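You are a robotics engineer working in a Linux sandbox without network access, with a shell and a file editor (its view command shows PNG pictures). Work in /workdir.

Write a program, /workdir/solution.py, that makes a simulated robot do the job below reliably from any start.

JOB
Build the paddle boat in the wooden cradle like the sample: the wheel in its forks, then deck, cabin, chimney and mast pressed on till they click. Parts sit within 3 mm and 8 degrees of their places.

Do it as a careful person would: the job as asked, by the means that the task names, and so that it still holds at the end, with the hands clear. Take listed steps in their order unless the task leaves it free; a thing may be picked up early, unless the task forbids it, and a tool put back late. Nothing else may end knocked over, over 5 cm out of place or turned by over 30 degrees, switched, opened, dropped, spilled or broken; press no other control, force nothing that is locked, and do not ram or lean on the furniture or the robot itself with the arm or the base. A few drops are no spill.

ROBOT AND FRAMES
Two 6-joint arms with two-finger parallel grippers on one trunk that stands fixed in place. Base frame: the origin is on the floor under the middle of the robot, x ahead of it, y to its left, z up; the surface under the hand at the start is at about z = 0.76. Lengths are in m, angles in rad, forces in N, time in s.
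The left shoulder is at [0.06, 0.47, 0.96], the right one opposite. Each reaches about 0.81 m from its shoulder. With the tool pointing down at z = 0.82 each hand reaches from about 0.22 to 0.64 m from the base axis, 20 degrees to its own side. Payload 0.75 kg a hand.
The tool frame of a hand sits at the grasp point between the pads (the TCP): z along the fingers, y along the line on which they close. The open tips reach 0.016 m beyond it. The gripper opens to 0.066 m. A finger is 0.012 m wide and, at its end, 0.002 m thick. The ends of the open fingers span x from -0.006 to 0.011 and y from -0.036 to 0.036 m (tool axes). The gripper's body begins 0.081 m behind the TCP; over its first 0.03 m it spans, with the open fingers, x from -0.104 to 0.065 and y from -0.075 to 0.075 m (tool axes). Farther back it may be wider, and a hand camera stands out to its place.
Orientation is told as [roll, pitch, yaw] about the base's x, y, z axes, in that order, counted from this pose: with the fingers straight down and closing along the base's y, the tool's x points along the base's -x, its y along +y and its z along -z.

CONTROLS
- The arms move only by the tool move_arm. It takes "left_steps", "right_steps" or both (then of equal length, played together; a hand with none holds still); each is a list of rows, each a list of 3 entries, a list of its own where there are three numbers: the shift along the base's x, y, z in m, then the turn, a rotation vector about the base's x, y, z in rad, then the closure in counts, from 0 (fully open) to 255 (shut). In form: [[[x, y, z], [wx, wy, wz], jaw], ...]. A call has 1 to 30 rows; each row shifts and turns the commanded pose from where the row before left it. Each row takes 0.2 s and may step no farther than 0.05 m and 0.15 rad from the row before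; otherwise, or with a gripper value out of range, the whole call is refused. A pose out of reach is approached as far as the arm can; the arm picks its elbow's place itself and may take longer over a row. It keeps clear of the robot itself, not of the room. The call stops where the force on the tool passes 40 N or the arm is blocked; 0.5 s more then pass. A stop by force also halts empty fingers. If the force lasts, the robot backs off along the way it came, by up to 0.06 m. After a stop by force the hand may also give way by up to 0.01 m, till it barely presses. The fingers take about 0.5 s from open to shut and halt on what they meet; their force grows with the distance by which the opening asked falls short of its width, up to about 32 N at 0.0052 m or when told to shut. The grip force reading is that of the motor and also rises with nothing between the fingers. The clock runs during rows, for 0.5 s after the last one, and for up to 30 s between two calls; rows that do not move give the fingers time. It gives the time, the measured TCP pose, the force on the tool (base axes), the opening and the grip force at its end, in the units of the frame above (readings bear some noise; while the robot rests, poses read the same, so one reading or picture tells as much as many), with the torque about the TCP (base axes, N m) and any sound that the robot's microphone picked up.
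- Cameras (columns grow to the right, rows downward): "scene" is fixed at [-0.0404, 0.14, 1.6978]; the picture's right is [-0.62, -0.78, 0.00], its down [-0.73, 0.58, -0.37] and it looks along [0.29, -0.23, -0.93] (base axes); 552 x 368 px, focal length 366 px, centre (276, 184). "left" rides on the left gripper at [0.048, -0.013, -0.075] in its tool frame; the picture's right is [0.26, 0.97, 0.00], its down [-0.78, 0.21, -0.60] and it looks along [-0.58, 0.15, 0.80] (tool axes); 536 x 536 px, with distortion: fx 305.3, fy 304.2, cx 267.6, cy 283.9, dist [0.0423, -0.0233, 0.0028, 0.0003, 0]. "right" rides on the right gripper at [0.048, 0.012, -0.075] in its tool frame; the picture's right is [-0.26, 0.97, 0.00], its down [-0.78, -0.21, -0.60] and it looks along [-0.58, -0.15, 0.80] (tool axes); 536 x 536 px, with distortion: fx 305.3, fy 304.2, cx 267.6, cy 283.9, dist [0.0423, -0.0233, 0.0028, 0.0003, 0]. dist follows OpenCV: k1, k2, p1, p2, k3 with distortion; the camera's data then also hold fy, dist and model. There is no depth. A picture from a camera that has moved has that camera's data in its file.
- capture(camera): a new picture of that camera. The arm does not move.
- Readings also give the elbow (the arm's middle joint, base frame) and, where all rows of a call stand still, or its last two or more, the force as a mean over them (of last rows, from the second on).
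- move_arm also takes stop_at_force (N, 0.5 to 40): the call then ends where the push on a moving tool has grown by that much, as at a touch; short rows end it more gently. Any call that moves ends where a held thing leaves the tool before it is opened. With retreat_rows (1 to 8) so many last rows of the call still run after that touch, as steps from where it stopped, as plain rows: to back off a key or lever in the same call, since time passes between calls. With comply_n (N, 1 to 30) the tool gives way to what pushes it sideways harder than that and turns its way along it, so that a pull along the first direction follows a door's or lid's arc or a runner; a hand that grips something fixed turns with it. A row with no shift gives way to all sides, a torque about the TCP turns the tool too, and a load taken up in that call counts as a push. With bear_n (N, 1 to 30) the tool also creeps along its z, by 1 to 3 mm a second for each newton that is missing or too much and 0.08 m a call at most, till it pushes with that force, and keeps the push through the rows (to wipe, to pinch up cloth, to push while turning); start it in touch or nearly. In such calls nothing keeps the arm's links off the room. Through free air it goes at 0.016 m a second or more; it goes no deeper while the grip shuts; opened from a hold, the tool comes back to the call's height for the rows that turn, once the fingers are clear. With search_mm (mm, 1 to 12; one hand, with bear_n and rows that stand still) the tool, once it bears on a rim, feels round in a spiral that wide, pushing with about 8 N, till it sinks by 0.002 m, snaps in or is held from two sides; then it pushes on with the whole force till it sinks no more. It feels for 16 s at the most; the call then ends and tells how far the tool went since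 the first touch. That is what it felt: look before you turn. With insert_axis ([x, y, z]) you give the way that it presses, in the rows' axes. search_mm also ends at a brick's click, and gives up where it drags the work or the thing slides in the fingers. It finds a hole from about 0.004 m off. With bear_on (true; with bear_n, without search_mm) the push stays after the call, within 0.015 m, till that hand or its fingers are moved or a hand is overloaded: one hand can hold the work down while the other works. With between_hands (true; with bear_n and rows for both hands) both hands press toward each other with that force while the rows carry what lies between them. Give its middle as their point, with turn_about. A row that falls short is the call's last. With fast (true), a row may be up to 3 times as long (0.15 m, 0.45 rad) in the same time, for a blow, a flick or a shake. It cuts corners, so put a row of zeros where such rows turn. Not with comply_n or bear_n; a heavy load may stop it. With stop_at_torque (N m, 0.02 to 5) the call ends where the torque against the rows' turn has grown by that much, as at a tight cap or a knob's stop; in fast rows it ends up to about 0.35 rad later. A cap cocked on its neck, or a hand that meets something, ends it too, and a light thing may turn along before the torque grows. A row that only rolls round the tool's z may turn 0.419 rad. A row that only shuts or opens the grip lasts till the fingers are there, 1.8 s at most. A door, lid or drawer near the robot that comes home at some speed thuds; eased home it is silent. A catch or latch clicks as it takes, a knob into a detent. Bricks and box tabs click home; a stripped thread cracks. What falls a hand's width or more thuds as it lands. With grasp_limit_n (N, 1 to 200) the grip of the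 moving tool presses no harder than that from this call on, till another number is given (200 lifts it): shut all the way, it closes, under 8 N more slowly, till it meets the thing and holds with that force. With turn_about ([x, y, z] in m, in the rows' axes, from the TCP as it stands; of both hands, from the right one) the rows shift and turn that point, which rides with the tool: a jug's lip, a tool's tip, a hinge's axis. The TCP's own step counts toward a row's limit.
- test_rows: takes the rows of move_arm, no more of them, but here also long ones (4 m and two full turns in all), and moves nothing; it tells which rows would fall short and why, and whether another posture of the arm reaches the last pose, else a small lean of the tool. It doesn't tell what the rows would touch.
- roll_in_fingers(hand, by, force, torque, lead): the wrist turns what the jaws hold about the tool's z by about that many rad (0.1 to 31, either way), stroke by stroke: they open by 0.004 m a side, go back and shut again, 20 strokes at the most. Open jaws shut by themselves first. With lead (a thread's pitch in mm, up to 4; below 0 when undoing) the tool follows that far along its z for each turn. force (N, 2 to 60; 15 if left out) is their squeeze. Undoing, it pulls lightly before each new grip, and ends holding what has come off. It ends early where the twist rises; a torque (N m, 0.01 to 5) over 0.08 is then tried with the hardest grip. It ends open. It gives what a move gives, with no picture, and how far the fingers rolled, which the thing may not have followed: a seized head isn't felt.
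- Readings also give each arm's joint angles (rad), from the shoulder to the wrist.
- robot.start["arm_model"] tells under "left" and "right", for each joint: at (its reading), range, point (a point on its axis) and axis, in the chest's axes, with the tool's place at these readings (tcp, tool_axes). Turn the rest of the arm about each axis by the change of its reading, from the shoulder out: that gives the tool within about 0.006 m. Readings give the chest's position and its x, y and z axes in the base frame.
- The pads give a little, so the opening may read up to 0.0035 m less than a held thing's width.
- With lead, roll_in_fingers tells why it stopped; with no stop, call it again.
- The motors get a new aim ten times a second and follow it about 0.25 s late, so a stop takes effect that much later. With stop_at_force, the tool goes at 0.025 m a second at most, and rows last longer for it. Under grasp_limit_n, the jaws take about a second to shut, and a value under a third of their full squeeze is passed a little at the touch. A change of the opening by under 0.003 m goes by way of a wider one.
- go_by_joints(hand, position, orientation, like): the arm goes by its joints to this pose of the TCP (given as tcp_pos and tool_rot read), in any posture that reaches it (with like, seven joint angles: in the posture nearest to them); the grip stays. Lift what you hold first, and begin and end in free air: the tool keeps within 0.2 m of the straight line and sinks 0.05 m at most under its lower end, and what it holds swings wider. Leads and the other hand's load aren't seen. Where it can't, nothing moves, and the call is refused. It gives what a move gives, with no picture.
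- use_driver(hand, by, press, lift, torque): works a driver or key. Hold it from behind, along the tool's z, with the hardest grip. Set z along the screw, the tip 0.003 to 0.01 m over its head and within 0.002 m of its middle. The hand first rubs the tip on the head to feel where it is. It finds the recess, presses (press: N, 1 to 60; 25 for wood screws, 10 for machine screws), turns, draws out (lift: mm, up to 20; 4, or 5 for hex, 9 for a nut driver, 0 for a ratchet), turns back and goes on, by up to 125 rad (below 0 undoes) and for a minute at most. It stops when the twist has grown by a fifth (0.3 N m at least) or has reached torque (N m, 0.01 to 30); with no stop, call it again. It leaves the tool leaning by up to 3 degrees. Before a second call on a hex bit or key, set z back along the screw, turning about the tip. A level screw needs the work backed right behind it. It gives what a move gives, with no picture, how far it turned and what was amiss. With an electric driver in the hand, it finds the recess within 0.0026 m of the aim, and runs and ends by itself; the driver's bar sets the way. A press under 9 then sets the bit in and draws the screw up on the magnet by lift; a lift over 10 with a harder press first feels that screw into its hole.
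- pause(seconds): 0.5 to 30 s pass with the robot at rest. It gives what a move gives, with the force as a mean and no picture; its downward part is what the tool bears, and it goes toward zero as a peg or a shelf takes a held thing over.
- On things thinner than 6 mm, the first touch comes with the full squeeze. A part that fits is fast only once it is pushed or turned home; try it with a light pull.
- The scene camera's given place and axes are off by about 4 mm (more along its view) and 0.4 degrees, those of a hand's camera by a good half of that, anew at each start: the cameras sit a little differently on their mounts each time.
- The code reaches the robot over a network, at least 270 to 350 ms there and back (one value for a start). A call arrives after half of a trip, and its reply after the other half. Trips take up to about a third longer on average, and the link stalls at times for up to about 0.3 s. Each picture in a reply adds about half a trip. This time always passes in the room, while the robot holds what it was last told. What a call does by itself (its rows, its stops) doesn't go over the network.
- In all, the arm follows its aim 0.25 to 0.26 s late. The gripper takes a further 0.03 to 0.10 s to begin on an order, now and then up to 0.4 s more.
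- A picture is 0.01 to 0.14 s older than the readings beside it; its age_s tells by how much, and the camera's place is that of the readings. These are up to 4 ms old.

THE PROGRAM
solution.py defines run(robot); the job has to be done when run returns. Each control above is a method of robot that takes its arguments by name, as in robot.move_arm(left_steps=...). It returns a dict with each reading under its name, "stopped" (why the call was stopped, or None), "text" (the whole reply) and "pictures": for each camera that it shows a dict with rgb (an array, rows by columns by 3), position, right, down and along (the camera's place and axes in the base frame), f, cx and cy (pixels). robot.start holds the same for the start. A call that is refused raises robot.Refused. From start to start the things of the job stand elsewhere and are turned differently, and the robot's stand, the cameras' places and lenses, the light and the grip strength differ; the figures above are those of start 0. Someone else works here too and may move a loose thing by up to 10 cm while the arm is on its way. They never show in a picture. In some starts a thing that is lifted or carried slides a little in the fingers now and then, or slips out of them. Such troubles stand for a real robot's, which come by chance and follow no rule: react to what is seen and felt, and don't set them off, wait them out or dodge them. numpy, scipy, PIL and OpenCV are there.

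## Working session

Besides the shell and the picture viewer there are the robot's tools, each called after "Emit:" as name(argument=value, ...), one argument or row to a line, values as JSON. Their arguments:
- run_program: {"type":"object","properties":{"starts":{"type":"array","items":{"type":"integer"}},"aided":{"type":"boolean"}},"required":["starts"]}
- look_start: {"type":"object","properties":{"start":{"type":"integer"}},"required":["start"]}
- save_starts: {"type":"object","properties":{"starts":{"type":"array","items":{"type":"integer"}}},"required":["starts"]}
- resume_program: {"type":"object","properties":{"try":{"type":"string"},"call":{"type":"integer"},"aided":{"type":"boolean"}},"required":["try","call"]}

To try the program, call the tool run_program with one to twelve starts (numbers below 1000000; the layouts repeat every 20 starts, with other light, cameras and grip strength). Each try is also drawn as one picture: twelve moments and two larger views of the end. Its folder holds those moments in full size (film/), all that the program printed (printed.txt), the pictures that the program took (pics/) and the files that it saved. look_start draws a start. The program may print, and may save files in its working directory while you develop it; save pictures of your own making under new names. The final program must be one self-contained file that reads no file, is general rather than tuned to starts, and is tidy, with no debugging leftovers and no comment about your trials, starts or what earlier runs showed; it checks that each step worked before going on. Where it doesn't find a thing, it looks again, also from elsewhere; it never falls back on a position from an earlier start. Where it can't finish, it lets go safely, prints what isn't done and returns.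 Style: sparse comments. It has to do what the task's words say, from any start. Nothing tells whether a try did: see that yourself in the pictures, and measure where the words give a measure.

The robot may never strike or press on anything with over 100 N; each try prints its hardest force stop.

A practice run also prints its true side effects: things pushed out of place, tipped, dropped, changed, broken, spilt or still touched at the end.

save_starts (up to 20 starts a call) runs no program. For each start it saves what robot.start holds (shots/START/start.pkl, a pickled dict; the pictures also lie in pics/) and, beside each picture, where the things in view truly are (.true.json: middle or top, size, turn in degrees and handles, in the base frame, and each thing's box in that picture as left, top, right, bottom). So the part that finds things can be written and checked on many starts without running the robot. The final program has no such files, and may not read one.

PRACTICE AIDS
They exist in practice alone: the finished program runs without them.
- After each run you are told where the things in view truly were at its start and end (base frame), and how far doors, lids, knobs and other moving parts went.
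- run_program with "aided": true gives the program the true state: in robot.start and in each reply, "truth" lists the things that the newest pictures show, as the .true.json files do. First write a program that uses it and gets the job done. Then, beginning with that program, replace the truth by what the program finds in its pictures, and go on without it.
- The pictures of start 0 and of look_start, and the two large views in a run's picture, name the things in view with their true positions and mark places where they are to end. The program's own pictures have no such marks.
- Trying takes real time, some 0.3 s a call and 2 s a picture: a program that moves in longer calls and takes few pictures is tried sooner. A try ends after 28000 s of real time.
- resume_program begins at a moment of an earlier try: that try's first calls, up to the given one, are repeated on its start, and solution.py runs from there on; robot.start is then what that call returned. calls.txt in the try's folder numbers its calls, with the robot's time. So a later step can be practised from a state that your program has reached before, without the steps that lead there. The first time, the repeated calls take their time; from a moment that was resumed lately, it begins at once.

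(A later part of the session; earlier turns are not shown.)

Emit:
run_program(
  starts=[6010,6011,6012,6013,6014,6015,6016,6017,6018,6019,6028,6029],
)

```text
start 6010: the program ran to its end; ended at 729 s after 295 calls; force stops 0; side effects: none; picture: runs/053_start6010/film.png
truly, at the start (base frame, m): red hull middle [0.347, 0.352, 0.774], turned -133.0 degrees; green paddle wheel middle [0.375, 0.205, 0.779], turned -100.0 degrees; yellow deck middle [0.355, -0.089, 0.766], turned 0.0 degrees; blue cabin middle [0.277, -0.023, 0.778], turned 84.0 degrees; orange chimney middle [0.312, 0.053, 0.782], turned 77.0 degrees; purple mast middle [0.44, 0.128, 0.765], turned -45.0 degrees; glued sample boat middle [0.502, 0.126, 0.817], turned -90.0 degrees; marker pen middle [0.555, 0.15, 0.769], turned -78.0 degrees; kitchen scale tare button middle [0.519, -0.205, 0.779], slid to -0.0 (shut 0.0, open 0.002); olive towel middle [0.695, 0.25, 0.781]; kitchen scale middle [0.605, -0.15, 0.769], turned -90.0 degrees
truly, at the end (base frame, m): red hull middle [0.375, 0.064, 0.784], turned -90.0 degrees; green paddle wheel middle [0.375, 0.127, 0.791], turned -90.0 degrees; yellow deck middle [0.375, 0.064, 0.798], turned -90.0 degrees; blue cabin middle [0.375, 0.053, 0.816], turned 90.0 degrees; orange chimney middle [0.375, 0.089, 0.82], turned 10.0 degrees; purple mast middle [0.374, 0.025, 0.831], turned 90.0 degrees; kitchen scale tare button middle [0.519, -0.205, 0.779], slid to -0.0 (shut 0.0, open 0.002); glued sample boat middle [0.502, 0.126, 0.817], turned -90.0 degrees; marker pen middle [0.555, 0.15, 0.769], turned -78.0 degrees
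truly, parts that move: kitchen scale tare button slides from 0 (shut) to 2 (open) mm: -0 at the start, -0 to -0 on the way, -0 at the end; sealer timer turns from -120 (shut) to 120 (open) degrees: -51.4 at the start, -51.4 to -51.4 on the way, -51.4 at the end; tool cupboard door turns from 0 (shut) to 108 (open) degrees: 0 at the start, 0 to 0 on the way, 0 at the end; sealer arm turns from -20 (shut) to 0 (open) degrees: -20 at the start, -20 to -20 on the way, -20 at the end
The boat is built.
calls 295 pictures 96 real 963 cpu 131

start 6011: the program ran to its end; ended at 810 s after 335 calls; force stops 0; side effects: none; picture: runs/053_start6011/film.png
truly, at the start (base frame, m): red hull middle [0.497, 0.341, 0.774], turned -173.0 degrees; green paddle wheel middle [0.407, 0.257, 0.779], turned -95.0 degrees; yellow deck middle [0.302, -0.107, 0.766], turned -92.0 degrees; blue cabin middle [0.535, 0.039, 0.778], turned -61.0 degrees; orange chimney middle [0.306, 0.057, 0.782], turned -28.0 degrees; purple mast middle [0.316, 0.142, 0.768], turned -69.0 degrees; kitchen scale tare button middle [0.519, -0.155, 0.779], slid to -0.0 (shut 0.0, open 0.002); glued sample boat middle [0.502, 0.176, 0.817], turned -90.0 degrees; kitchen scale middle [0.605, -0.1, 0.769], turned -90.0 degrees; marker pen middle [0.555, 0.2, 0.769], turned -78.0 degrees; sealer timer middle [0.727, -0.016, 0.79], turned to -51.4 degrees (shut -120.0, open 120.0)
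truly, at the end (base frame, m): red hull middle [0.374, 0.114, 0.784], turned -90.0 degrees; green paddle wheel middle [0.373, 0.178, 0.791], turned -90.0 degrees; yellow deck middle [0.374, 0.114, 0.798], turned -90.0 degrees; blue cabin middle [0.374, 0.104, 0.816], turned 89.0 degrees; orange chimney middle [0.374, 0.14, 0.82], turned -82.0 degrees; purple mast middle [0.374, 0.076, 0.831], turned 90.0 degrees; glued sample boat middle [0.502, 0.176, 0.817], turned -90.0 degrees; marker pen middle [0.555, 0.2, 0.769], turned -78.0 degrees; kitchen scale tare button middle [0.519, -0.155, 0.779], slid to -0.0 (shut 0.0, open 0.002)
truly, parts that move: kitchen scale tare button slides from 0 (shut) to 2 (open) mm: -0 at the start, -0 to -0 on the way, -0 at the end; sealer timer turns from -120 (shut) to 120 (open) degrees: -51.4 at the start, -51.4 to -51.4 on the way, -51.4 at the end; tool cupboard door turns from 0 (shut) to 108 (open) degrees: 0 at the start, 0 to 0 on the way, 0 at the end; sealer arm turns from -20 (shut) to 0 (open) degrees: -20 at the start, -20 to -20 on the way, -20 at the end; top stock drawer slides from 0 (shut) to 475 (open) mm: 0 at the start, 0 to 0 on the way, 0 at the end
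the cabin is not in the fingers as it was
The boat is built.
calls 335 pictures 102 real 1018 cpu 133

start 6012: the program ran to its end; ended at 659 s after 288 calls; force stops 0; side effects: none; picture: runs/053_start6012/film.png
truly, at the start (base frame, m): red hull middle [0.366, 0.369, 0.774], turned 59.0 degrees; green paddle wheel middle [0.418, 0.155, 0.779], turned -100.0 degrees; yellow deck middle [0.323, -0.216, 0.766], turned -95.0 degrees; blue cabin middle [0.419, -0.281, 0.778], turned -9.0 degrees; orange chimney middle [0.401, -0.119, 0.782], turned 38.0 degrees; purple mast middle [0.283, -0.044, 0.764], turned -166.0 degrees; kitchen scale tare button middle [0.519, -0.255, 0.779], slid to -0.0 (shut 0.0, open 0.002); glued sample boat middle [0.502, 0.076, 0.817], turned -90.0 degrees; kitchen scale middle [0.605, -0.2, 0.769], turned -90.0 degrees; marker pen middle [0.555, 0.1, 0.769], turned -78.0 degrees
truly, at the end (base frame, m): red hull middle [0.375, 0.013, 0.784], turned -90.0 degrees; green paddle wheel middle [0.376, 0.076, 0.791], turned -90.0 degrees; yellow deck middle [0.375, 0.013, 0.798], turned -90.0 degrees; blue cabin middle [0.375, 0.003, 0.816], turned 90.0 degrees; orange chimney middle [0.375, 0.039, 0.82], turned 43.0 degrees; purple mast middle [0.375, -0.025, 0.831], turned 90.0 degrees; kitchen scale tare button middle [0.519, -0.255, 0.779], slid to -0.0 (shut 0.0, open 0.002); kitchen scale middle [0.605, -0.2, 0.769], turned -90.0 degrees; glued sample boat middle [0.502, 0.076, 0.817], turned -90.0 degrees
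truly, parts that move: kitchen scale tare button slides from 0 (shut) to 2 (open) mm: -0 at the start, -0 to -0 on the way, -0 at the end; sealer timer turns from -120 (shut) to 120 (open) degrees: -51.4 at the start, -51.4 to -51.4 on the way, -51.4 at the end; sealer arm turns from -20 (shut) to 0 (open) degrees: -20 at the start, -20 to -20 on the way, -20 at the end
The boat is built.
calls 288 pictures 92 real 750 cpu 86

start 6013: the program ran to its end; ended at 569 s after 249 calls; force stops 0; side effects: none; picture: runs/053_start6013/film.png
truly, at the start (base frame, m): red hull middle [0.338, 0.244, 0.774], turned -85.0 degrees; green paddle wheel middle [0.43, 0.16, 0.779], turned -90.0 degrees; yellow deck middle [0.305, -0.195, 0.766], turned -83.0 degrees; blue cabin middle [0.475, -0.062, 0.778], turned 124.0 degrees; orange chimney middle [0.287, -0.022, 0.782], turned -126.0 degrees; purple mast middle [0.413, -0.182, 0.764], turned -33.0 degrees; glued sample boat middle [0.502, 0.076, 0.817], turned -90.0 degrees; marker pen middle [0.555, 0.1, 0.769], turned -78.0 degrees; kitchen scale tare button middle [0.519, -0.255, 0.779], slid to -0.0 (shut 0.0, open 0.002)
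truly, at the end (base frame, m): red hull middle [0.374, 0.015, 0.784], turned -90.0 degrees; green paddle wheel middle [0.373, 0.078, 0.791], turned -90.0 degrees; yellow deck middle [0.374, 0.015, 0.798], turned -90.0 degrees; blue cabin middle [0.374, 0.005, 0.816], turned 89.0 degrees; orange chimney middle [0.374, 0.041, 0.82], turned -163.0 degrees; purple mast middle [0.374, -0.023, 0.831], turned 90.0 degrees; kitchen scale tare button middle [0.519, -0.255, 0.779], slid to -0.0 (shut 0.0, open 0.002); glued sample boat middle [0.502, 0.076, 0.817], turned -90.0 degrees; kitchen scale middle [0.605, -0.2, 0.769], turned -90.0 degrees
truly, parts that move: kitchen scale tare button slides from 0 (shut) to 2 (open) mm: -0 at the start, -0 to -0 on the way, -0 at the end; sealer timer turns from -120 (shut) to 120 (open) degrees: -51.4 at the start, -51.4 to -51.4 on the way, -51.4 at the end; sealer arm turns from -20 (shut) to 0 (open) degrees: -20 at the start, -20 to -20 on the way, -20 at the end; tool cupboard door turns from 0 (shut) to 108 (open) degrees: 0 at the start, 0 to 0 on the way, 0 at the end
The boat is built.
calls 249 pictures 83 real 624 cpu 74

start 6014: the program ran to its end; ended at 943 s after 410 calls; force stops 0; side effects: none; picture: runs/053_start6014/film.png
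truly, at the start (base frame, m): red hull middle [0.401, 0.403, 0.774], turned -90.0 degrees; green paddle wheel middle [0.48, 0.31, 0.779], turned -90.0 degrees; yellow deck middle [0.36, -0.044, 0.766], turned -101.0 degrees; blue cabin middle [0.356, 0.154, 0.778], turned 154.0 degrees; orange chimney middle [0.505, 0.099, 0.782], turned 58.0 degrees; purple mast middle [0.373, 0.059, 0.772], turned 99.0 degrees; glued sample boat middle [0.552, 0.226, 0.817], turned -90.0 degrees; kitchen scale tare button middle [0.569, -0.105, 0.779], slid to -0.0 (shut 0.0, open 0.002); marker pen middle [0.605, 0.25, 0.769], turned -78.0 degrees; kitchen scale middle [0.655, -0.05, 0.769], turned -90.0 degrees; olive towel middle [0.745, 0.35, 0.781]
truly, at the end (base frame, m): red hull middle [0.425, 0.163, 0.784], turned -90.0 degrees; green paddle wheel middle [0.424, 0.227, 0.791], turned -90.0 degrees; yellow deck middle [0.425, 0.163, 0.798], turned -90.0 degrees; blue cabin middle [0.425, 0.153, 0.816], turned 90.0 degrees; orange chimney middle [0.425, 0.189, 0.82], turned 11.0 degrees; purple mast middle [0.425, 0.125, 0.831], turned 90.0 degrees; glued sample boat middle [0.552, 0.226, 0.817], turned -90.0 degrees; marker pen middle [0.605, 0.25, 0.769], turned -78.0 degrees
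truly, parts that move: kitchen scale tare button slides from 0 (shut) to 2 (open) mm: -0 at the start, -0 to -0 on the way, -0 at the end; sealer timer turns from -120 (shut) to 120 (open) degrees: -51.4 at the start, -51.4 to -51.4 on the way, -51.4 at the end; tool cupboard door turns from 0 (shut) to 108 (open) degrees: 0 at the start, 0 to 0 on the way, 0 at the end; top stock drawer slides from 0 (shut) to 475 (open) mm: 0 at the start, 0 to 0 on the way, 0 at the end; sealer arm turns from -20 (shut) to 0 (open) degrees: -20 at the start, -20 to -20 on the way, -20 at the end
The boat is built.
calls 410 pictures 126 real 1115 cpu 162

start 6015: the program ran to its end; ended at 680 s after 289 calls; force stops 0; side effects: none; picture: runs/053_start6015/film.png
truly, at the start (base frame, m): red hull middle [0.296, 0.309, 0.774], turned -42.0 degrees; green paddle wheel middle [0.361, 0.159, 0.779], turned -89.0 degrees; yellow deck middle [0.265, -0.215, 0.766], turned -84.0 degrees; blue cabin middle [0.346, -0.129, 0.778], turned 84.0 degrees; orange chimney middle [0.39, 0.045, 0.782], turned 16.0 degrees; purple mast middle [0.275, -0.031, 0.768], turned -27.0 degrees; glued sample boat middle [0.452, 0.076, 0.817], turned -90.0 degrees; marker pen middle [0.505, 0.1, 0.769], turned -78.0 degrees; olive towel middle [0.645, 0.199, 0.781]; kitchen scale tare button middle [0.469, -0.255, 0.779], slid to -0.0 (shut 0.0, open 0.002); kitchen scale middle [0.555, -0.2, 0.769], turned -90.0 degrees; power bank middle [0.734, 0.229, 0.768], turned -90.0 degrees
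truly, at the end (base frame, m): red hull middle [0.325, 0.013, 0.784], turned -90.0 degrees; green paddle wheel middle [0.325, 0.076, 0.791], turned -90.0 degrees; yellow deck middle [0.325, 0.013, 0.798], turned -90.0 degrees; blue cabin middle [0.325, 0.003, 0.816], turned 90.0 degrees; orange chimney middle [0.325, 0.039, 0.82], turned -41.0 degrees; purple mast middle [0.325, -0.025, 0.831], turned 89.0 degrees; kitchen scale tare button middle [0.469, -0.255, 0.779], slid to -0.0 (shut 0.0, open 0.002); kitchen scale middle [0.555, -0.2, 0.769], turned -90.0 degrees; glued sample boat middle [0.452, 0.076, 0.817], turned -90.0 degrees; marker pen middle [0.505, 0.1, 0.769], turned -78.0 degrees
truly, parts that move: kitchen scale tare button slides from 0 (shut) to 2 (open) mm: -0 at the start, -0 to -0 on the way, -0 at the end; sealer timer turns from -120 (shut) to 120 (open) degrees: -51.4 at the start, -51.4 to -51.4 on the way, -51.4 at the end; sealer arm turns from -20 (shut) to 0 (open) degrees: -20 at the start, -20 to -20 on the way, -20 at the end
the deck is not where it was
The boat is built.
calls 289 pictures 100 real 865 cpu 118

start 6016: the program ran to its end; ended at 691 s after 308 calls; force stops 0; side effects: none; picture: runs/053_start6016/film.png
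truly, at the start (base frame, m): red hull middle [0.387, 0.371, 0.774], turned 32.0 degrees; green paddle wheel middle [0.418, 0.249, 0.779], turned -86.0 degrees; yellow deck middle [0.302, -0.086, 0.766], turned -95.0 degrees; blue cabin middle [0.425, -0.044, 0.778], turned -145.0 degrees; orange chimney middle [0.447, 0.139, 0.782], turned -109.0 degrees; glued sample boat middle [0.502, 0.176, 0.817], turned -90.0 degrees; kitchen scale tare button middle [0.519, -0.155, 0.779], slid to -0.0 (shut 0.0, open 0.002); kitchen scale middle [0.605, -0.1, 0.769], turned -90.0 degrees; marker pen middle [0.555, 0.2, 0.769], turned -78.0 degrees; sealer timer middle [0.727, -0.017, 0.79], turned to -51.4 degrees (shut -120.0, open 120.0); olive towel middle [0.695, 0.299, 0.781]
truly, at the end (base frame, m): red hull middle [0.375, 0.115, 0.784], turned -90.0 degrees; green paddle wheel middle [0.375, 0.178, 0.791], turned -90.0 degrees; yellow deck middle [0.375, 0.115, 0.798], turned -89.0 degrees; blue cabin middle [0.375, 0.104, 0.816], turned -89.0 degrees; orange chimney middle [0.375, 0.14, 0.82], turned 146.0 degrees; purple mast middle [0.375, 0.076, 0.831], turned 91.0 degrees; glued sample boat middle [0.502, 0.176, 0.817], turned -90.0 degrees; kitchen scale tare button middle [0.519, -0.155, 0.779], slid to -0.0 (shut 0.0, open 0.002); marker pen middle [0.555, 0.2, 0.769], turned -78.0 degrees
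truly, parts that move: kitchen scale tare button slides from 0 (shut) to 2 (open) mm: -0 at the start, -0 to -0 on the way, -0 at the end; sealer timer turns from -120 (shut) to 120 (open) degrees: -51.4 at the start, -51.4 to -51.4 on the way, -51.4 at the end; top stock drawer slides from 0 (shut) to 475 (open) mm: 0 at the start, 0 to 0 on the way, 0 at the end; second stock drawer slides from 0 (shut) to 475 (open) mm: 0 at the start, 0 to 0 on the way, 0 at the end; tool cupboard door turns from 0 (shut) to 108 (open) degrees: 0 at the start, 0 to 0 on the way, 0 at the end
the deck is not where it was
The boat is built.
calls 308 pictures 99 real 774 cpu 91

start 6017: the program ran to its end; ended at 729 s after 299 calls; force stops 0; side effects: none; picture: runs/053_start6017/film.png
truly, at the start (base frame, m): red hull middle [0.445, 0.337, 0.774], turned -69.0 degrees; green paddle wheel middle [0.454, 0.194, 0.779], turned -92.0 degrees; yellow deck middle [0.375, -0.151, 0.766], turned 97.0 degrees; blue cabin middle [0.498, -0.127, 0.778], turned -54.0 degrees; orange chimney middle [0.431, 0.107, 0.792], turned 50.0 degrees; purple mast middle [0.381, -0.033, 0.772], turned 80.0 degrees; glued sample boat middle [0.552, 0.126, 0.817], turned -90.0 degrees; kitchen scale tare button middle [0.569, -0.205, 0.779], slid to -0.0 (shut 0.0, open 0.002); marker pen middle [0.605, 0.15, 0.769], turned -78.0 degrees; kitchen scale middle [0.655, -0.15, 0.769], turned -90.0 degrees; olive towel middle [0.745, 0.25, 0.781]
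truly, at the end (base frame, m): red hull middle [0.426, 0.064, 0.784], turned -90.0 degrees; green paddle wheel middle [0.425, 0.127, 0.791], turned -89.0 degrees; yellow deck middle [0.426, 0.064, 0.798], turned -90.0 degrees; blue cabin middle [0.426, 0.053, 0.816], turned -90.0 degrees; orange chimney middle [0.426, 0.089, 0.82], turned -4.0 degrees; purple mast middle [0.426, 0.025, 0.831], turned 90.0 degrees; kitchen scale tare button middle [0.569, -0.205, 0.779], slid to -0.0 (shut 0.0, open 0.002); glued sample boat middle [0.552, 0.126, 0.817], turned -90.0 degrees
truly, parts that move: kitchen scale tare button slides from 0 (shut) to 2 (open) mm: -0 at the start, -0 to -0 on the way, -0 at the end; sealer timer turns from -120 (shut) to 120 (open) degrees: -51.4 at the start, -51.4 to -51.4 on the way, -51.4 at the end; sealer arm turns from -20 (shut) to 0 (open) degrees: -20 at the start, -20 to -20 on the way, -20 at the end
The boat is built.
calls 299 pictures 99 real 894 cpu 127

start 6018: the program ran to its end; ended at 693 s after 302 calls; force stops 0; side effects: none; picture: runs/053_start6018/film.png
truly, at the start (base frame, m): red hull middle [0.383, 0.373, 0.774], turned 148.0 degrees; green paddle wheel middle [0.339, 0.203, 0.779], turned -97.0 degrees; yellow deck middle [0.274, -0.166, 0.766], turned -109.0 degrees; blue cabin middle [0.395, -0.108, 0.778], turned -170.0 degrees; orange chimney middle [0.447, -0.024, 0.782], turned -105.0 degrees; purple mast middle [0.337, 0.016, 0.774], turned 68.0 degrees; glued sample boat middle [0.452, 0.126, 0.817], turned -90.0 degrees; marker pen middle [0.505, 0.15, 0.769], turned -78.0 degrees; kitchen scale tare button middle [0.469, -0.205, 0.779], slid to -0.0 (shut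 0.0, open 0.002); kitchen scale middle [0.555, -0.15, 0.769], turned -90.0 degrees; olive towel middle [0.645, 0.25, 0.781]
truly, at the end (base frame, m): red hull middle [0.325, 0.064, 0.784], turned -90.0 degrees; green paddle wheel middle [0.324, 0.127, 0.791], turned -90.0 degrees; yellow deck middle [0.325, 0.064, 0.798], turned -90.0 degrees; blue cabin middle [0.325, 0.053, 0.816], turned -90.0 degrees; orange chimney middle [0.324, 0.089, 0.82], turned -148.0 degrees; purple mast middle [0.324, 0.025, 0.831], turned 92.0 degrees; kitchen scale tare button middle [0.469, -0.205, 0.779], slid to -0.0 (shut 0.0, open 0.002); glued sample boat middle [0.452, 0.126, 0.817], turned -90.0 degrees; marker pen middle [0.505, 0.15, 0.769], turned -78.0 degrees; kitchen scale middle [0.555, -0.15, 0.769], turned -90.0 degrees; olive towel middle [0.645, 0.25, 0.781]
truly, parts that move: kitchen scale tare button slides from 0 (shut) to 2 (open) mm: -0 at the start, -0 to -0 on the way, -0 at the end; sealer timer turns from -120 (shut) to 120 (open) degrees: -51.4 at the start, -51.4 to -51.4 on the way, -51.4 at the end; sealer arm turns from -20 (shut) to 0 (open) degrees: -20 at the start, -20 to -20 on the way, -20 at the end
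The boat is built.
calls 302 pictures 96 real 883 cpu 111

start 6019: the program ran to its end; ended at 886 s after 378 calls; force stops 0; side effects: none; picture: runs/053_start6019/film.png
truly, at the start (base frame, m): red hull middle [0.358, 0.337, 0.774], turned 94.0 degrees; green paddle wheel middle [0.443, 0.25, 0.779], turned -88.0 degrees; yellow deck middle [0.354, -0.098, 0.766], turned -101.0 degrees; blue cabin middle [0.501, -0.029, 0.778], turned 60.0 degrees; orange chimney middle [0.428, -0.069, 0.782], turned -148.0 degrees; purple mast middle [0.433, 0.097, 0.774], turned -67.0 degrees; glued sample boat middle [0.552, 0.176, 0.817], turned -90.0 degrees; marker pen middle [0.605, 0.2, 0.769], turned -78.0 degrees; kitchen scale tare button middle [0.569, -0.155, 0.779], slid to -0.0 (shut 0.0, open 0.002); kitchen scale middle [0.655, -0.1, 0.769], turned -90.0 degrees; olive towel middle [0.745, 0.3, 0.781]
truly, at the end (base frame, m): red hull middle [0.425, 0.113, 0.784], turned -90.0 degrees; green paddle wheel middle [0.423, 0.177, 0.791], turned -90.0 degrees; yellow deck middle [0.425, 0.113, 0.798], turned -90.0 degrees; blue cabin middle [0.425, 0.103, 0.816], turned 91.0 degrees; orange chimney middle [0.425, 0.139, 0.82], turned -172.0 degrees; purple mast middle [0.425, 0.075, 0.831], turned 89.0 degrees; glued sample boat middle [0.552, 0.176, 0.817], turned -90.0 degrees; kitchen scale tare button middle [0.569, -0.155, 0.779], slid to -0.0 (shut 0.0, open 0.002); marker pen middle [0.605, 0.2, 0.769], turned -78.0 degrees
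truly, parts that move: kitchen scale tare button slides from 0 (shut) to 2 (open) mm: -0 at the start, -0 to -0 on the way, -0 at the end; sealer timer turns from -120 (shut) to 120 (open) degrees: -51.4 at the start, -51.4 to -51.4 on the way, -51.4 at the end; tool cupboard door turns from 0 (shut) to 108 (open) degrees: 0 at the start, 0 to 0 on the way, 0 at the end; top stock drawer slides from 0 (shut) to 475 (open) mm: 0 at the start, 0 to 0 on the way, 0 at the end; second stock drawer slides from 0 (shut) to 475 (open) mm: 0 at the start, 0 to 0 on the way, 0 at the end; sealer arm turns from -20 (shut) to 0 (open) degrees: -20 at the start, -20 to -20 on the way, -20 at the end
the hull is not where it was
The boat is built.
calls 378 pictures 114 real 1043 cpu 125

start 6028: the program ran to its end; ended at 600 s after 258 calls; force stops 0; side effects: none; picture: runs/053_start6028/film.png
truly, at the start (base frame, m): red hull middle [0.462, 0.225, 0.774], turned -179.0 degrees; green paddle wheel middle [0.377, 0.148, 0.779], turned -85.0 degrees; yellow deck middle [0.259, -0.205, 0.766], turned -93.0 degrees; blue cabin middle [0.403, -0.074, 0.778], turned 151.0 degrees; orange chimney middle [0.46, -0.062, 0.782], turned 66.0 degrees; purple mast middle [0.36, -0.127, 0.764], turned 119.0 degrees; glued sample boat middle [0.452, 0.076, 0.817], turned -90.0 degrees; marker pen middle [0.505, 0.1, 0.769], turned -78.0 degrees; kitchen scale tare button middle [0.469, -0.255, 0.779], slid to -0.0 (shut 0.0, open 0.002); olive towel middle [0.645, 0.199, 0.781]; kitchen scale middle [0.555, -0.2, 0.769], turned -90.0 degrees
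truly, at the end (base frame, m): red hull middle [0.325, 0.015, 0.784], turned -90.0 degrees; green paddle wheel middle [0.325, 0.078, 0.791], turned -89.0 degrees; yellow deck middle [0.325, 0.015, 0.798], turned -90.0 degrees; blue cabin middle [0.325, 0.004, 0.816], turned -90.0 degrees; orange chimney middle [0.324, 0.04, 0.82], turned 113.0 degrees; purple mast middle [0.325, -0.024, 0.831], turned 91.0 degrees; kitchen scale tare button middle [0.469, -0.255, 0.779], slid to -0.0 (shut 0.0, open 0.002); kitchen scale middle [0.555, -0.2, 0.769], turned -90.0 degrees; glued sample boat middle [0.452, 0.076, 0.817], turned -90.0 degrees; marker pen middle [0.505, 0.1, 0.769], turned -78.0 degrees
truly, parts that move: kitchen scale tare button slides from 0 (shut) to 2 (open) mm: -0 at the start, -0 to -0 on the way, -0 at the end; sealer timer turns from -120 (shut) to 120 (open) degrees: -51.4 at the start, -51.4 to -51.4 on the way, -51.4 at the end; sealer arm turns from -20 (shut) to 0 (open) degrees: -20 at the start, -20 to -20 on the way, -20 at the end
The boat is built.
calls 258 pictures 89 real 739 cpu 95

start 6029: the program ran to its end; ended at 4209 s after 1922 calls; force stops 0; side effects: none; picture: runs/053_start6029/film.png
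truly, at the start (base frame, m): red hull middle [0.374, 0.258, 0.774], turned 154.0 degrees; green paddle wheel middle [0.353, 0.109, 0.779], turned -86.0 degrees; yellow deck middle [0.265, -0.251, 0.766], turned -90.0 degrees; blue cabin middle [0.391, -0.205, 0.778], turned 46.0 degrees; orange chimney middle [0.342, -0.154, 0.769], turned -140.0 degrees; purple mast middle [0.322, -0.081, 0.774], turned 162.0 degrees; glued sample boat middle [0.452, 0.026, 0.817], turned -90.0 degrees; marker pen middle [0.505, 0.05, 0.769], turned -78.0 degrees; kitchen scale tare button middle [0.469, -0.305, 0.779], slid to -0.0 (shut 0.0, open 0.002); olive towel middle [0.645, 0.149, 0.781]; kitchen scale middle [0.555, -0.25, 0.769], turned -90.0 degrees
truly, at the end (base frame, m): red hull middle [0.325, -0.036, 0.784], turned -90.0 degrees; green paddle wheel middle [0.327, 0.028, 0.791], turned -90.0 degrees; yellow deck middle [0.325, -0.036, 0.798], turned -90.0 degrees; blue cabin middle [0.325, -0.047, 0.816], turned 89.0 degrees; orange chimney middle [0.369, -0.197, 0.769], turned 119.0 degrees; purple mast middle [0.414, -0.127, 0.764], turned -140.0 degrees; kitchen scale tare button middle [0.47, -0.305, 0.779], slid to -0.0 (shut 0.0, open 0.002); kitchen scale middle [0.556, -0.25, 0.769], turned -90.0 degrees
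truly, parts that move: kitchen scale tare button slides from 0 (shut) to 2 (open) mm: -0 at the start, -0 to -0 on the way, -0 at the end; sealer timer turns from -120 (shut) to 120 (open) degrees: -51.4 at the start, -51.4 to -51.4 on the way, -51.4 at the end; sealer arm turns from -20 (shut) to 0 (open) degrees: -20 at the start, -20 to -20 on the way, -20 at the end
something keeps the fingers from the chimney
something keeps the fingers from the chimney
the chimney is not in the fingers as it was
the fingers missed the chimney
the chimney is not in the fingers as it was
the chimney is not in the fingers as it was
the chimney is not in the fingers as it was
the chimney is not in the fingers as it was
the chimney is not in the fingers as it was
the chimney is not in the fingers as it was
the chimney is not in the fingers as it was
the chimney is not in the fingers as it was
the chimney is not in the fingers as it was
the chimney is not in the fingers as it was
the chimney is not in the fingers as it was
the chimney is not in the fingers as it was
the chimney is not in the fingers as it was
the chimney is not in the fingers as it was
the chimney is not in the fingers as it was
the chimney is not in the fingers as it was
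the chimney is not in the fingers as it was
Not fitted: chimney, mast
calls 1922 pictures 564 real 3461 cpu 833
```

```bash
cd /workdir; grep -n "cabin sits" runs/053_start6029/dbg.txt; awk '/cabin sits/{f=1} f' runs/053_start6029/dbg.txt | head -130 | cut -c1-150
```

```text
39:[174/62]   cabin sits [  0.    0.5  -0.1  -0.   -2.8 179.2] 0.9 snaps 2 pops 0
[174/62]   cabin sits [  0.    0.5  -0.1  -0.   -2.8 179.2] 0.9 snaps 2 pops 0
[178/64] chimney right left True 12.2
[186/66]   at grip 0 [ 2.7  2.4  7.   0.5 -0.6 -0.1]
[186/66] !! something keeps the fingers from the chimney
[191/68]   seat [ 0.2 -0.2  0.7 -0.4  0.   0. ] 0.86 732
[191/68]   review deck 0.94 325
[191/68]   review cabin 0.95 317
[195/70] chimney right left True 13.8
[202/72]   at grip 0 [ 2.6  2.5  6.5  1.  -0.5 -0.2]
[202/72] !! something keeps the fingers from the chimney
[207/74]   seat [ 0.3 -0.3  0.6 -0.4 -0.  -0. ] 0.87 759
[207/74]   review deck 0.93 320
[207/74]   review cabin 0.92 318
[211/76] chimney right 2.4
[220/78]   at grip 0 [ 1.2  1.4 -0.4  0.2  0.   0.1]
[223/79] !! the chimney is not in the fingers as it was
[234/81]   seat [ 0.5  0.8 -0.5  0.  -0.1  0.1] 0.84 945
[234/81]   review deck 0.81 352
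[234/81]   review cabin 0.91 290
[254/90] chimney right 2.2
[262/92]   at grip 0 [ 0.5  0.1 -0.1  0.3  0.1 -0.1]
[276/96] chimney right 2.0
[283/98]   at grip 0 [-0.1  0.   0.7  0.2 -0.3 -0. ]
[297/102] chimney right 2.1
[304/104]   at grip 0 [ 1.1  0.9  0.5  0.1 -0.1 -0.1]
[305/104] !! the fingers missed the chimney
[311/106]   seat [ 0.2 -0.1  0.4 -0.4  0.   0. ] 0.88 759
[311/106]   review deck 0.94 331
[311/106]   review cabin 0.96 313
[315/108] chimney right 2.3
[322/110]   at grip 0 [-0.2  0.1  0.9 -0.1  0.2  0.1]
[325/111]   slid [-2.2  1.6 -1.2 -0.3 -0.9 -6.9] 0.83
[336/114] chimney right 2.3
[343/116]   at grip 0 [ 0.   0.1 -0.4  0.1  0.4 -0.3]
[346/117]   slid [-1.6 -2.  -0.4  0.8  0.1  9. ] 0.74
[357/120] chimney right 2.3
[364/122]   at grip 0 [-0.3  0.8 -0.   0.1  0.  -0.1]
[367/123] !! the chimney is not in the fingers as it was
[377/125]   seat [ 0.4  0.8 -0.4  0.  -0.1  0.1] 0.83 884
[377/125]   review deck 0.79 352
[377/125]   review cabin 0.84 290
[381/127] chimney right 2.2
[389/129]   at grip 0 [ 0.9 -0.3  1.3  0.   0.1  0.2]
[403/133] chimney right 2.0
[411/135]   at grip 0 [ 0.9  0.8  0.8  0.1 -0.3 -0.1]
[425/139] chimney right 2.1
[432/141]   at grip 0 [-1.6  0.3 -0.3 -0.1  0.3 -0.4]
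[435/142]   slid [-5.4  0.3 -1.3  0.7  3.1 -7.2] 0.92
[446/145] chimney right 2.1
[454/147]   at grip 1 [ 1.1  1.   1.6 -0.  -0.2  0. ]
[457/148]   slid [ 0.2 -2.2 -0.8 -0.5 -1.6  7.4] 0.9
[468/151] chimney right 2.2
[475/153]   at grip 0 [ 1.7 -0.6 -0.3 -0.3  0.1 -0. ]
[478/154]   slid [-3.7  0.5 -0.8  0.5  2.3 -4.7] 0.96
[489/157] chimney right 2.0
[499/159]   at grip 1 [ 2.6 -0.6  0.9  0.1 -0.3 -0.3]
[513/163] chimney right 2.3
[520/165]   at grip 0 [-0.3 -1.2 -1.1 -0.2 -0.2 -0.3]
[523/166] !! the chimney is not in the fingers as it was
[533/168]   seat [ 0.4  0.8 -0.3  0.2 -0.   0. ] 0.82 877
[533/168]   review deck 0.83 351
[533/168]   review cabin 0.9 291
[553/177] chimney right 2.2
[560/179]   at grip 0 [-0.4 -0.3 -0.4 -0.2  0.4  0.1]
[563/180]   slid [-3.8  0.5 -0.7  0.2  2.8 -4.7] 0.92
[574/183] chimney right 2.1
[582/185]   at grip 0 [ 1.  -1.3 -0.1 -0.2 -0.1  0.3]
[596/189] chimney right 2.3
[603/191]   at grip 0 [ 0.1  0.9 -0.4  0.6  0.2 -0.5]
[606/192]   slid [-2.1  2.3 -0.2  0.2  5.7 -8.9] 0.83
[617/195] chimney right 2.1
[624/197]   at grip 0 [ 0.9 -0.3  0.   0.3 -0.1  0.2]
[627/198]   slid [ 0.  -2.1 -1.4 -0.7 -2.7  6.2] 0.87
[638/201] chimney right 2.3
[646/203]   at grip 0 [ 1.2  0.5  0.4  0.3 -0.3 -0. ]
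[649/204] !! the chimney is not in the fingers as it was
[659/206]   seat [ 0.4  0.8 -0.4  0.1 -0.   0.1] 0.81 861
[659/206]   review deck 0.82 352
[659/206]   review cabin 0.86 290
[663/208] chimney right 2.3
[670/210]   at grip 0 [ 2.   1.   1.3  0.4 -0.2 -0.4]
[673/211]   slid [-1.5 -2.7 -0.8 -0.7 -1.1  8.3] 0.9
[684/214] chimney right 2.0
[695/216]   at grip 0 [ 1.6  0.7 -0.8 -0.5  0.4 -0.2]
[698/217]   slid [-1.7  2.1 -0.7  0.1  0.1 -8. ] 0.94
[709/220] chimney right 2.3
[717/222]   at grip 0 [ 0.8 -0.   0.3 -0.2 -0.5  0. ]
[720/223] !! the chimney is not in the fingers as it was
[730/225]   seat [ 0.4  1.2 -0.6 -0.4 -0.2 -0.2] 0.95 1031
[730/225]   review deck 0.98 346
[730/225]   review cabin 0.95 291
[734/227] chimney right 2.3
[741/229]   at grip 0 [ 0.8  0.1 -0.7 -0.2 -0.1  0.2]
[744/230]   slid [-1.4 -2.7 -0.9 -0.4 -1.1  8.8] 0.91
[755/233] chimney right 2.1
[762/235]   at grip 0 [ 0.9  2.3  1.4  0.2  0.2 -0.2]
[765/236]   slid [ 0.5  1.9 -0.1 -0.5 -1.1 -9. ] 0.77
[776/239] chimney right 2.2
[789/241]   at grip 0 [-0.7  0.9 -0.6 -2.1 -0.6  0.2]
[792/242] !! the chimney is not in the fingers as it was
[802/244]   seat [ 0.1  1.2 -0.5 -0.2  0.1 -0.1] 0.92 993
[802/244]   review deck 0.91 363
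[802/244]   review cabin 0.9 292
[822/253] chimney right 2.3
[829/255]   at grip 0 [ 0.3  0.9  0.8  0.2 -0.2 -0.1]
[832/256]   slid [-5.7  1.9 -0.7  0.3  0.3 -5. ] 0.56
[843/259] chimney right 2.1
[852/261]   at grip 0 [-0.2 -0.1 -0.8 -0.4 -0.1  0.2]
[866/265] chimney right 2.2
[874/267]   at grip 0 [ 1.1  0.4 -0.5 -0.3  0.1  0.1]
[888/271] chimney right 2.0
[895/273]   at grip 0 [ 1.   1.2  1.3  0.2 -0.2 -0.2]
[898/274]   slid [-2.6 -0.2 -2.4  0.  -0.7  0. ] 0.93
[909/277] chimney right 2.3
[916/279]   at grip 0 [ 1.  -0.1 -0.5  0.4 -0.   0.4]
[919/280] !! the chimney is not in the fingers as it was
[929/282]   seat [ 0.4  1.3 -0.6 -0.3 -0.  -0.3] 0.95 1007
[929/282]   review deck 0.94 350
[929/282]   review cabin 0.89 292
[933/284] chimney right 2.1
[940/286]   at grip 0 [-0.6 -0.7 -0.4  0.1  0.3 -0.2]
[943/287]   slid [-1.3 -2.  -2.4 -0.1 -1.9  6.4] 0.89
[954/290] chimney right 2.1
[963/292]   at grip 0 [ 0.7  0.6  1.4 -0.4 -0.  -0.3]
[966/293]   slid [-1.3  2.5 -0.  -0.5  0.7 -9.1] 0.93
[977/296] chimney right 2.2
[984/298]   at grip 0 [ 0.7  0.5  1.2  0.  -0.2  0.1]
[987/299] !! the chimney is not in the fingers as it was
[997/301]   seat [ 0.5  0.9 -0.5  0.  -0.1  0. ] 0.86 920
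[997/301]   review deck 0.84 356
```

View /workdir/runs/053_start6029/film.png

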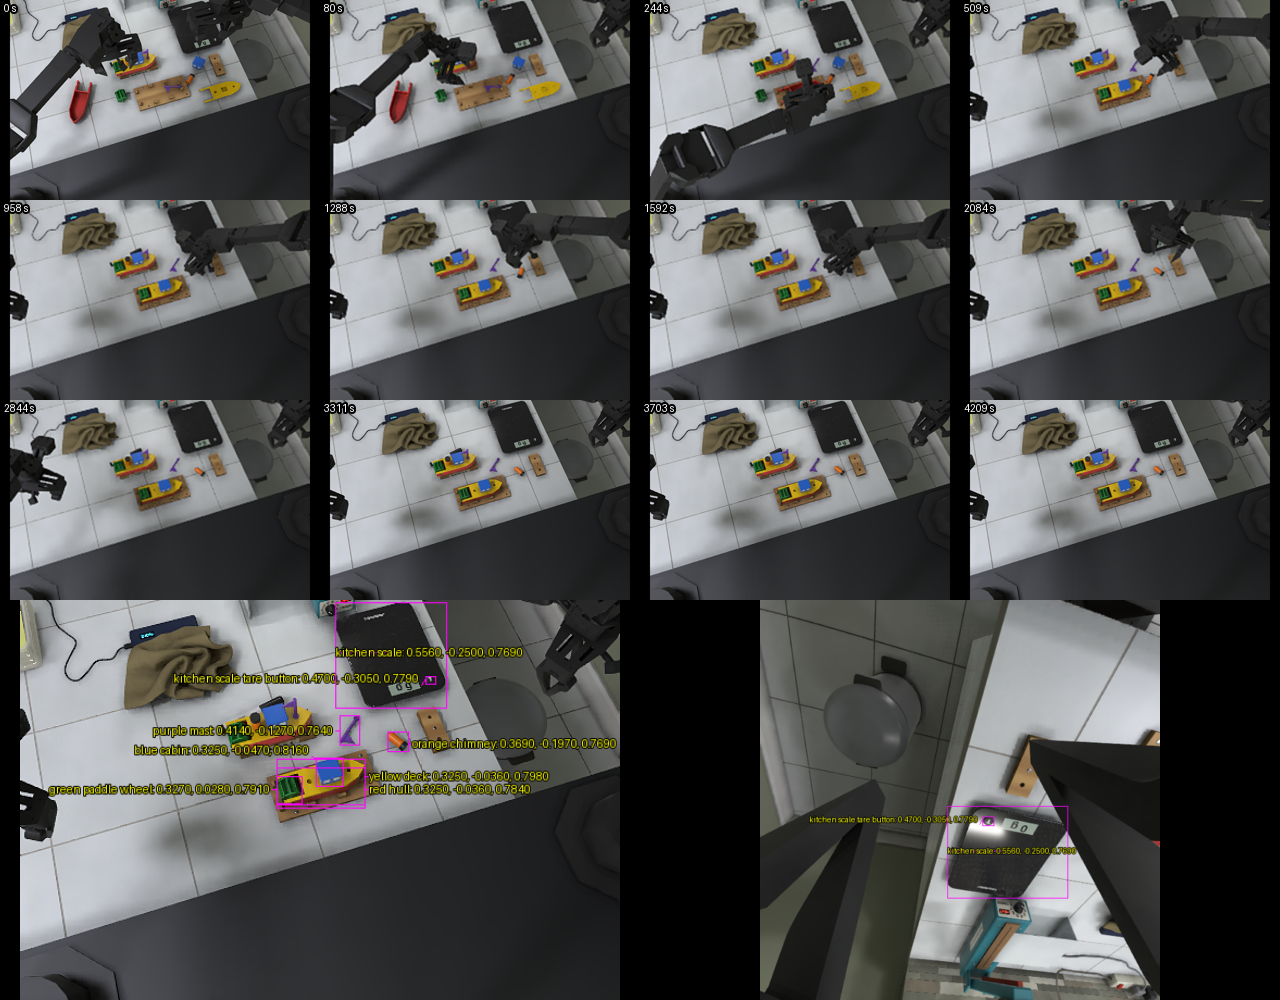

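```bash
cd /workdir; sed -n 95,236p src/b_parts.py; cd dev; python st.py 053_start6029 "[63,64,65,66,76,77,78,79]" 400 4
```

```text
    for s in (1, -1):
        tip, near, far = s * width / 2, s * (width / 2 + 6), s * (width / 2 + 28.6)
        wedge = loft(at_height(rectangle(-26.8, 17.2, near, far), -61.3),
                     at_height(rectangle(-4.95, 5, tip, tip + s * 1.8), 0), BLACK)
        wedge.edges = wedge.edges[4:]
        knuckle = cylinder(8, 2.8, 23.5, BLACK).moved(pose(rot_x(-s * np.pi / 2), (23, near, -73)))
        solids += [wedge, blank(knuckle), blank(box(-28, 24, near + 2.5 * s, far, -97, -61.3, BLACK))]
    return solids


@functools.cache
def hand_shape(width):
    """The fingers, their rail, the camera, the motor and the wrist."""
    body = [(-28, 22, -76, 76, -128, -97), (20, 63, -28, 28, -115, -84), (-108, -25, -42, 42, -160, -97),
            (-35, 30, -35, 35, -250, -128)]
    return Shape(finger_solids(width) + [box(*sides, BLACK) for sides in body], step=5)


class Grip:
    """A way to hold a part: the hand's pose in the part's frame and the opening to come with."""

    def __init__(self, point, closing, coming, width, opening, fits, cost=0.0):
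        y, z = unit(closing), unit(coming)
        self.pose = pose(np.c_[cross(y, z), y, z], point)
        self.width, self.opening, self.fits, self.cost = width, opening, fits, cost
        self.leeway = 3.5 + 0.05 * width


def grips_about(closing, degrees, point, width, opening, fits, beyond=0.0, cost=0.0):
    """Grips from above the part, tilted about the closing line, with the camera on either side."""
    out = []
    for a in degrees:
        coming = rot(unit(closing) * a * DEG) @ -UP
        tips = np.array(point, float) + beyond * coming
        out += [Grip(tips, s * np.array(closing), coming, width, opening, fits, cost) for s in (1, -1)]
    return out


X, Y = np.eye(3)[:2]
TILTS = (0, 10, -10, 20, -20, 30, -30, 40, -40)
UNDER = (180, 160, -160, 140, -140)
ASIDE = (90, -90, 70, -70, 110, -110)


def hull_grips():
    out = grips_about(Y, TILTS, (-3, 0, 15), 53.1, 66, True)
    for x in (-25, 20):
        out += grips_about(Y, UNDER, (x, 0, 13), 53.1, 66, False)
        out += grips_about(Y, (0, 20, -20), (x, 0, 15), 53.1, 66, False)
        out += [Grip((x, s * 17, 13.8), k * UP, -s * Y, 27, 46, False, 1) for s in (1, -1) for k in (1, -1)]
    return out


def boat_grips():
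    return [g for x in (0, -20, 20) for g in grips_about(Y, TILTS[:7], (x, 0, 17), 53.1, 66, True, cost=abs(x) / 30)]


def deck_grips():
    out = []
    for x in (0, -25, 22):
        out += grips_about(Y, TILTS, (x, 0, -4.3), 53.1, 66, True, cost=abs(x) / 50)
        out += grips_about(Y, UNDER, (x, 0, -1.8), 53.1, 66, False)
    return out


def wheel_grips():
    return [Grip((-13, 0, 0), UP, X, 33.8, 50, True)] + grips_about(Y, (0, 25), (0, 0, 10), 37, 58, False)


def cabin_grips():
    out = []
    for closing, width, cost in ((Y, 31.6, 0), (X, 36, 0.2)):
        out += grips_about(closing, TILTS, (0, 0, 9), width, width + 22, True, cost=cost)
        out += grips_about(closing, ASIDE + UNDER + (55, -55), (0, 0, 11), width - 0.5, width + 22, False)
    return out


def chimney_grips():
    return (grips_about(Y, (0, 10, 20, 30, 40), (0, 0, 21), 17.4, 40, True)
            + grips_about(Y, (90, 70, 110), (0, 0, 10), 17.4, 36, False, beyond=4)
            + grips_about(Y, (180, 160), (0, 0, 12), 17.4, 40, False))


def mast_grips():
    out = grips_about(Y, TILTS[:7], (0, 0, 48), 6, 26, True)
    for a in range(0, 180, 6):
        for z, cost in ((21, 0), (14.5, 0.4), (27, 0.3), (31, 0.7)):
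            out += grips_about(rot_z(a * DEG) @ X, ASIDE[:4], (0, 0, z), 6, 22, False, beyond=2.6, cost=cost)
    return out


class Thing:
    """Something on the table. downs are the directions in its own frame in which it can lie."""

    def __init__(self, name, shape, colours, downs=(-UP,), home=None, grips=(), spins=1, ends=1):
        self.name, self.shape, self.colours = name, shape, colours
        self.rests = [turn_onto(unit(d), -UP) for d in downs]
        self.home, self.grips = home, grips
        self.twins = [pose(rot_x(np.pi * e) @ rot_z(2 * np.pi * k / spins)) for e in range(ends) for k in range(spins)]
        self.round = spins > 2
        self.pose = None
        self.stay = None
        self.in_place = self.clicked = False
        self.missed, self.failures = [], 0

    def middle(self, T=None):
        return apply(self.pose if T is None else T, self.shape.middle)

    def note_miss(self, held):
        self.missed.append(held)
        self.failures += 1

    def doubt(self, held):
        """The cost of having the hand at this pose in the thing's frame, where it has missed before."""
        return 2 * sum(norm(S[:3, 3] - held[:3, 3]) < 5 and abs(S[:3, 1] @ held[:3, 1]) > 0.9 for S in self.missed)

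    def resting(self, R, x, y, level):
        """The pose with this turn in which its middle is over x, y and it stands on the level."""
        middle = R @ self.shape.middle
        return pose(R, (x - middle[0], y - middle[1], level - (self.shape.corners @ R[2]).min()))


def make_parts():
    """The parts in the order in which they are fitted."""
    on_deck = [shift(x, 0, DECK_TOP + z) for x, z in ((0, 0), (CABIN_X, 0.4), (CHIMNEY_X, 0), (MAST_X, 0))]
    cabin_downs = (-UP, UP, (1, 0, -0.08), (0, 1, -0.08), (0.58, 0, -0.81), (0, 0.6, -0.8))
    mast_downs = [(-np.sin(a * DEG), np.cos(a * DEG), 0.04) for a in (6, 174, -40, -90, -140, 35, 145)]
    mast_downs.append((-0.917, 0, -0.4))
    return [
        Thing("hull", hull_shape(), [RED], (-UP, UP, Y, -Y), np.eye(4), hull_grips()),
        Thing("wheel", wheel_shape(), [GREEN], (X, (0.54, 0, -0.84)),
              pose(rot_x(np.pi / 2), (SLOT_X, 0, SLOT_Z + 2.4)), wheel_grips(), 36, 2),
        Thing("deck", deck_shape(), [YELLOW], (-UP, UP), on_deck[0], deck_grips()),
        Thing("cabin", cabin_shape(), [BLUE], cabin_downs, on_deck[1], cabin_grips(), 2),
        Thing("chimney", chimney_shape(), [ORANGE, BLACK], (-UP, (1, 0, -0.016), UP), on_deck[2],
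              chimney_grips(), 24),
        Thing("mast", mast_shape(), [PURPLE], mast_downs, on_deck[3], mast_grips())]


def sample_shape(parts):
    stand = Shape([box(-70.7, 70.7, -27.6, 27.6, -20.5, 0, WOOD)])
    return joined([(p.shape, p.home) for p in parts] + [(stand, np.eye(4))], 2.5)
```

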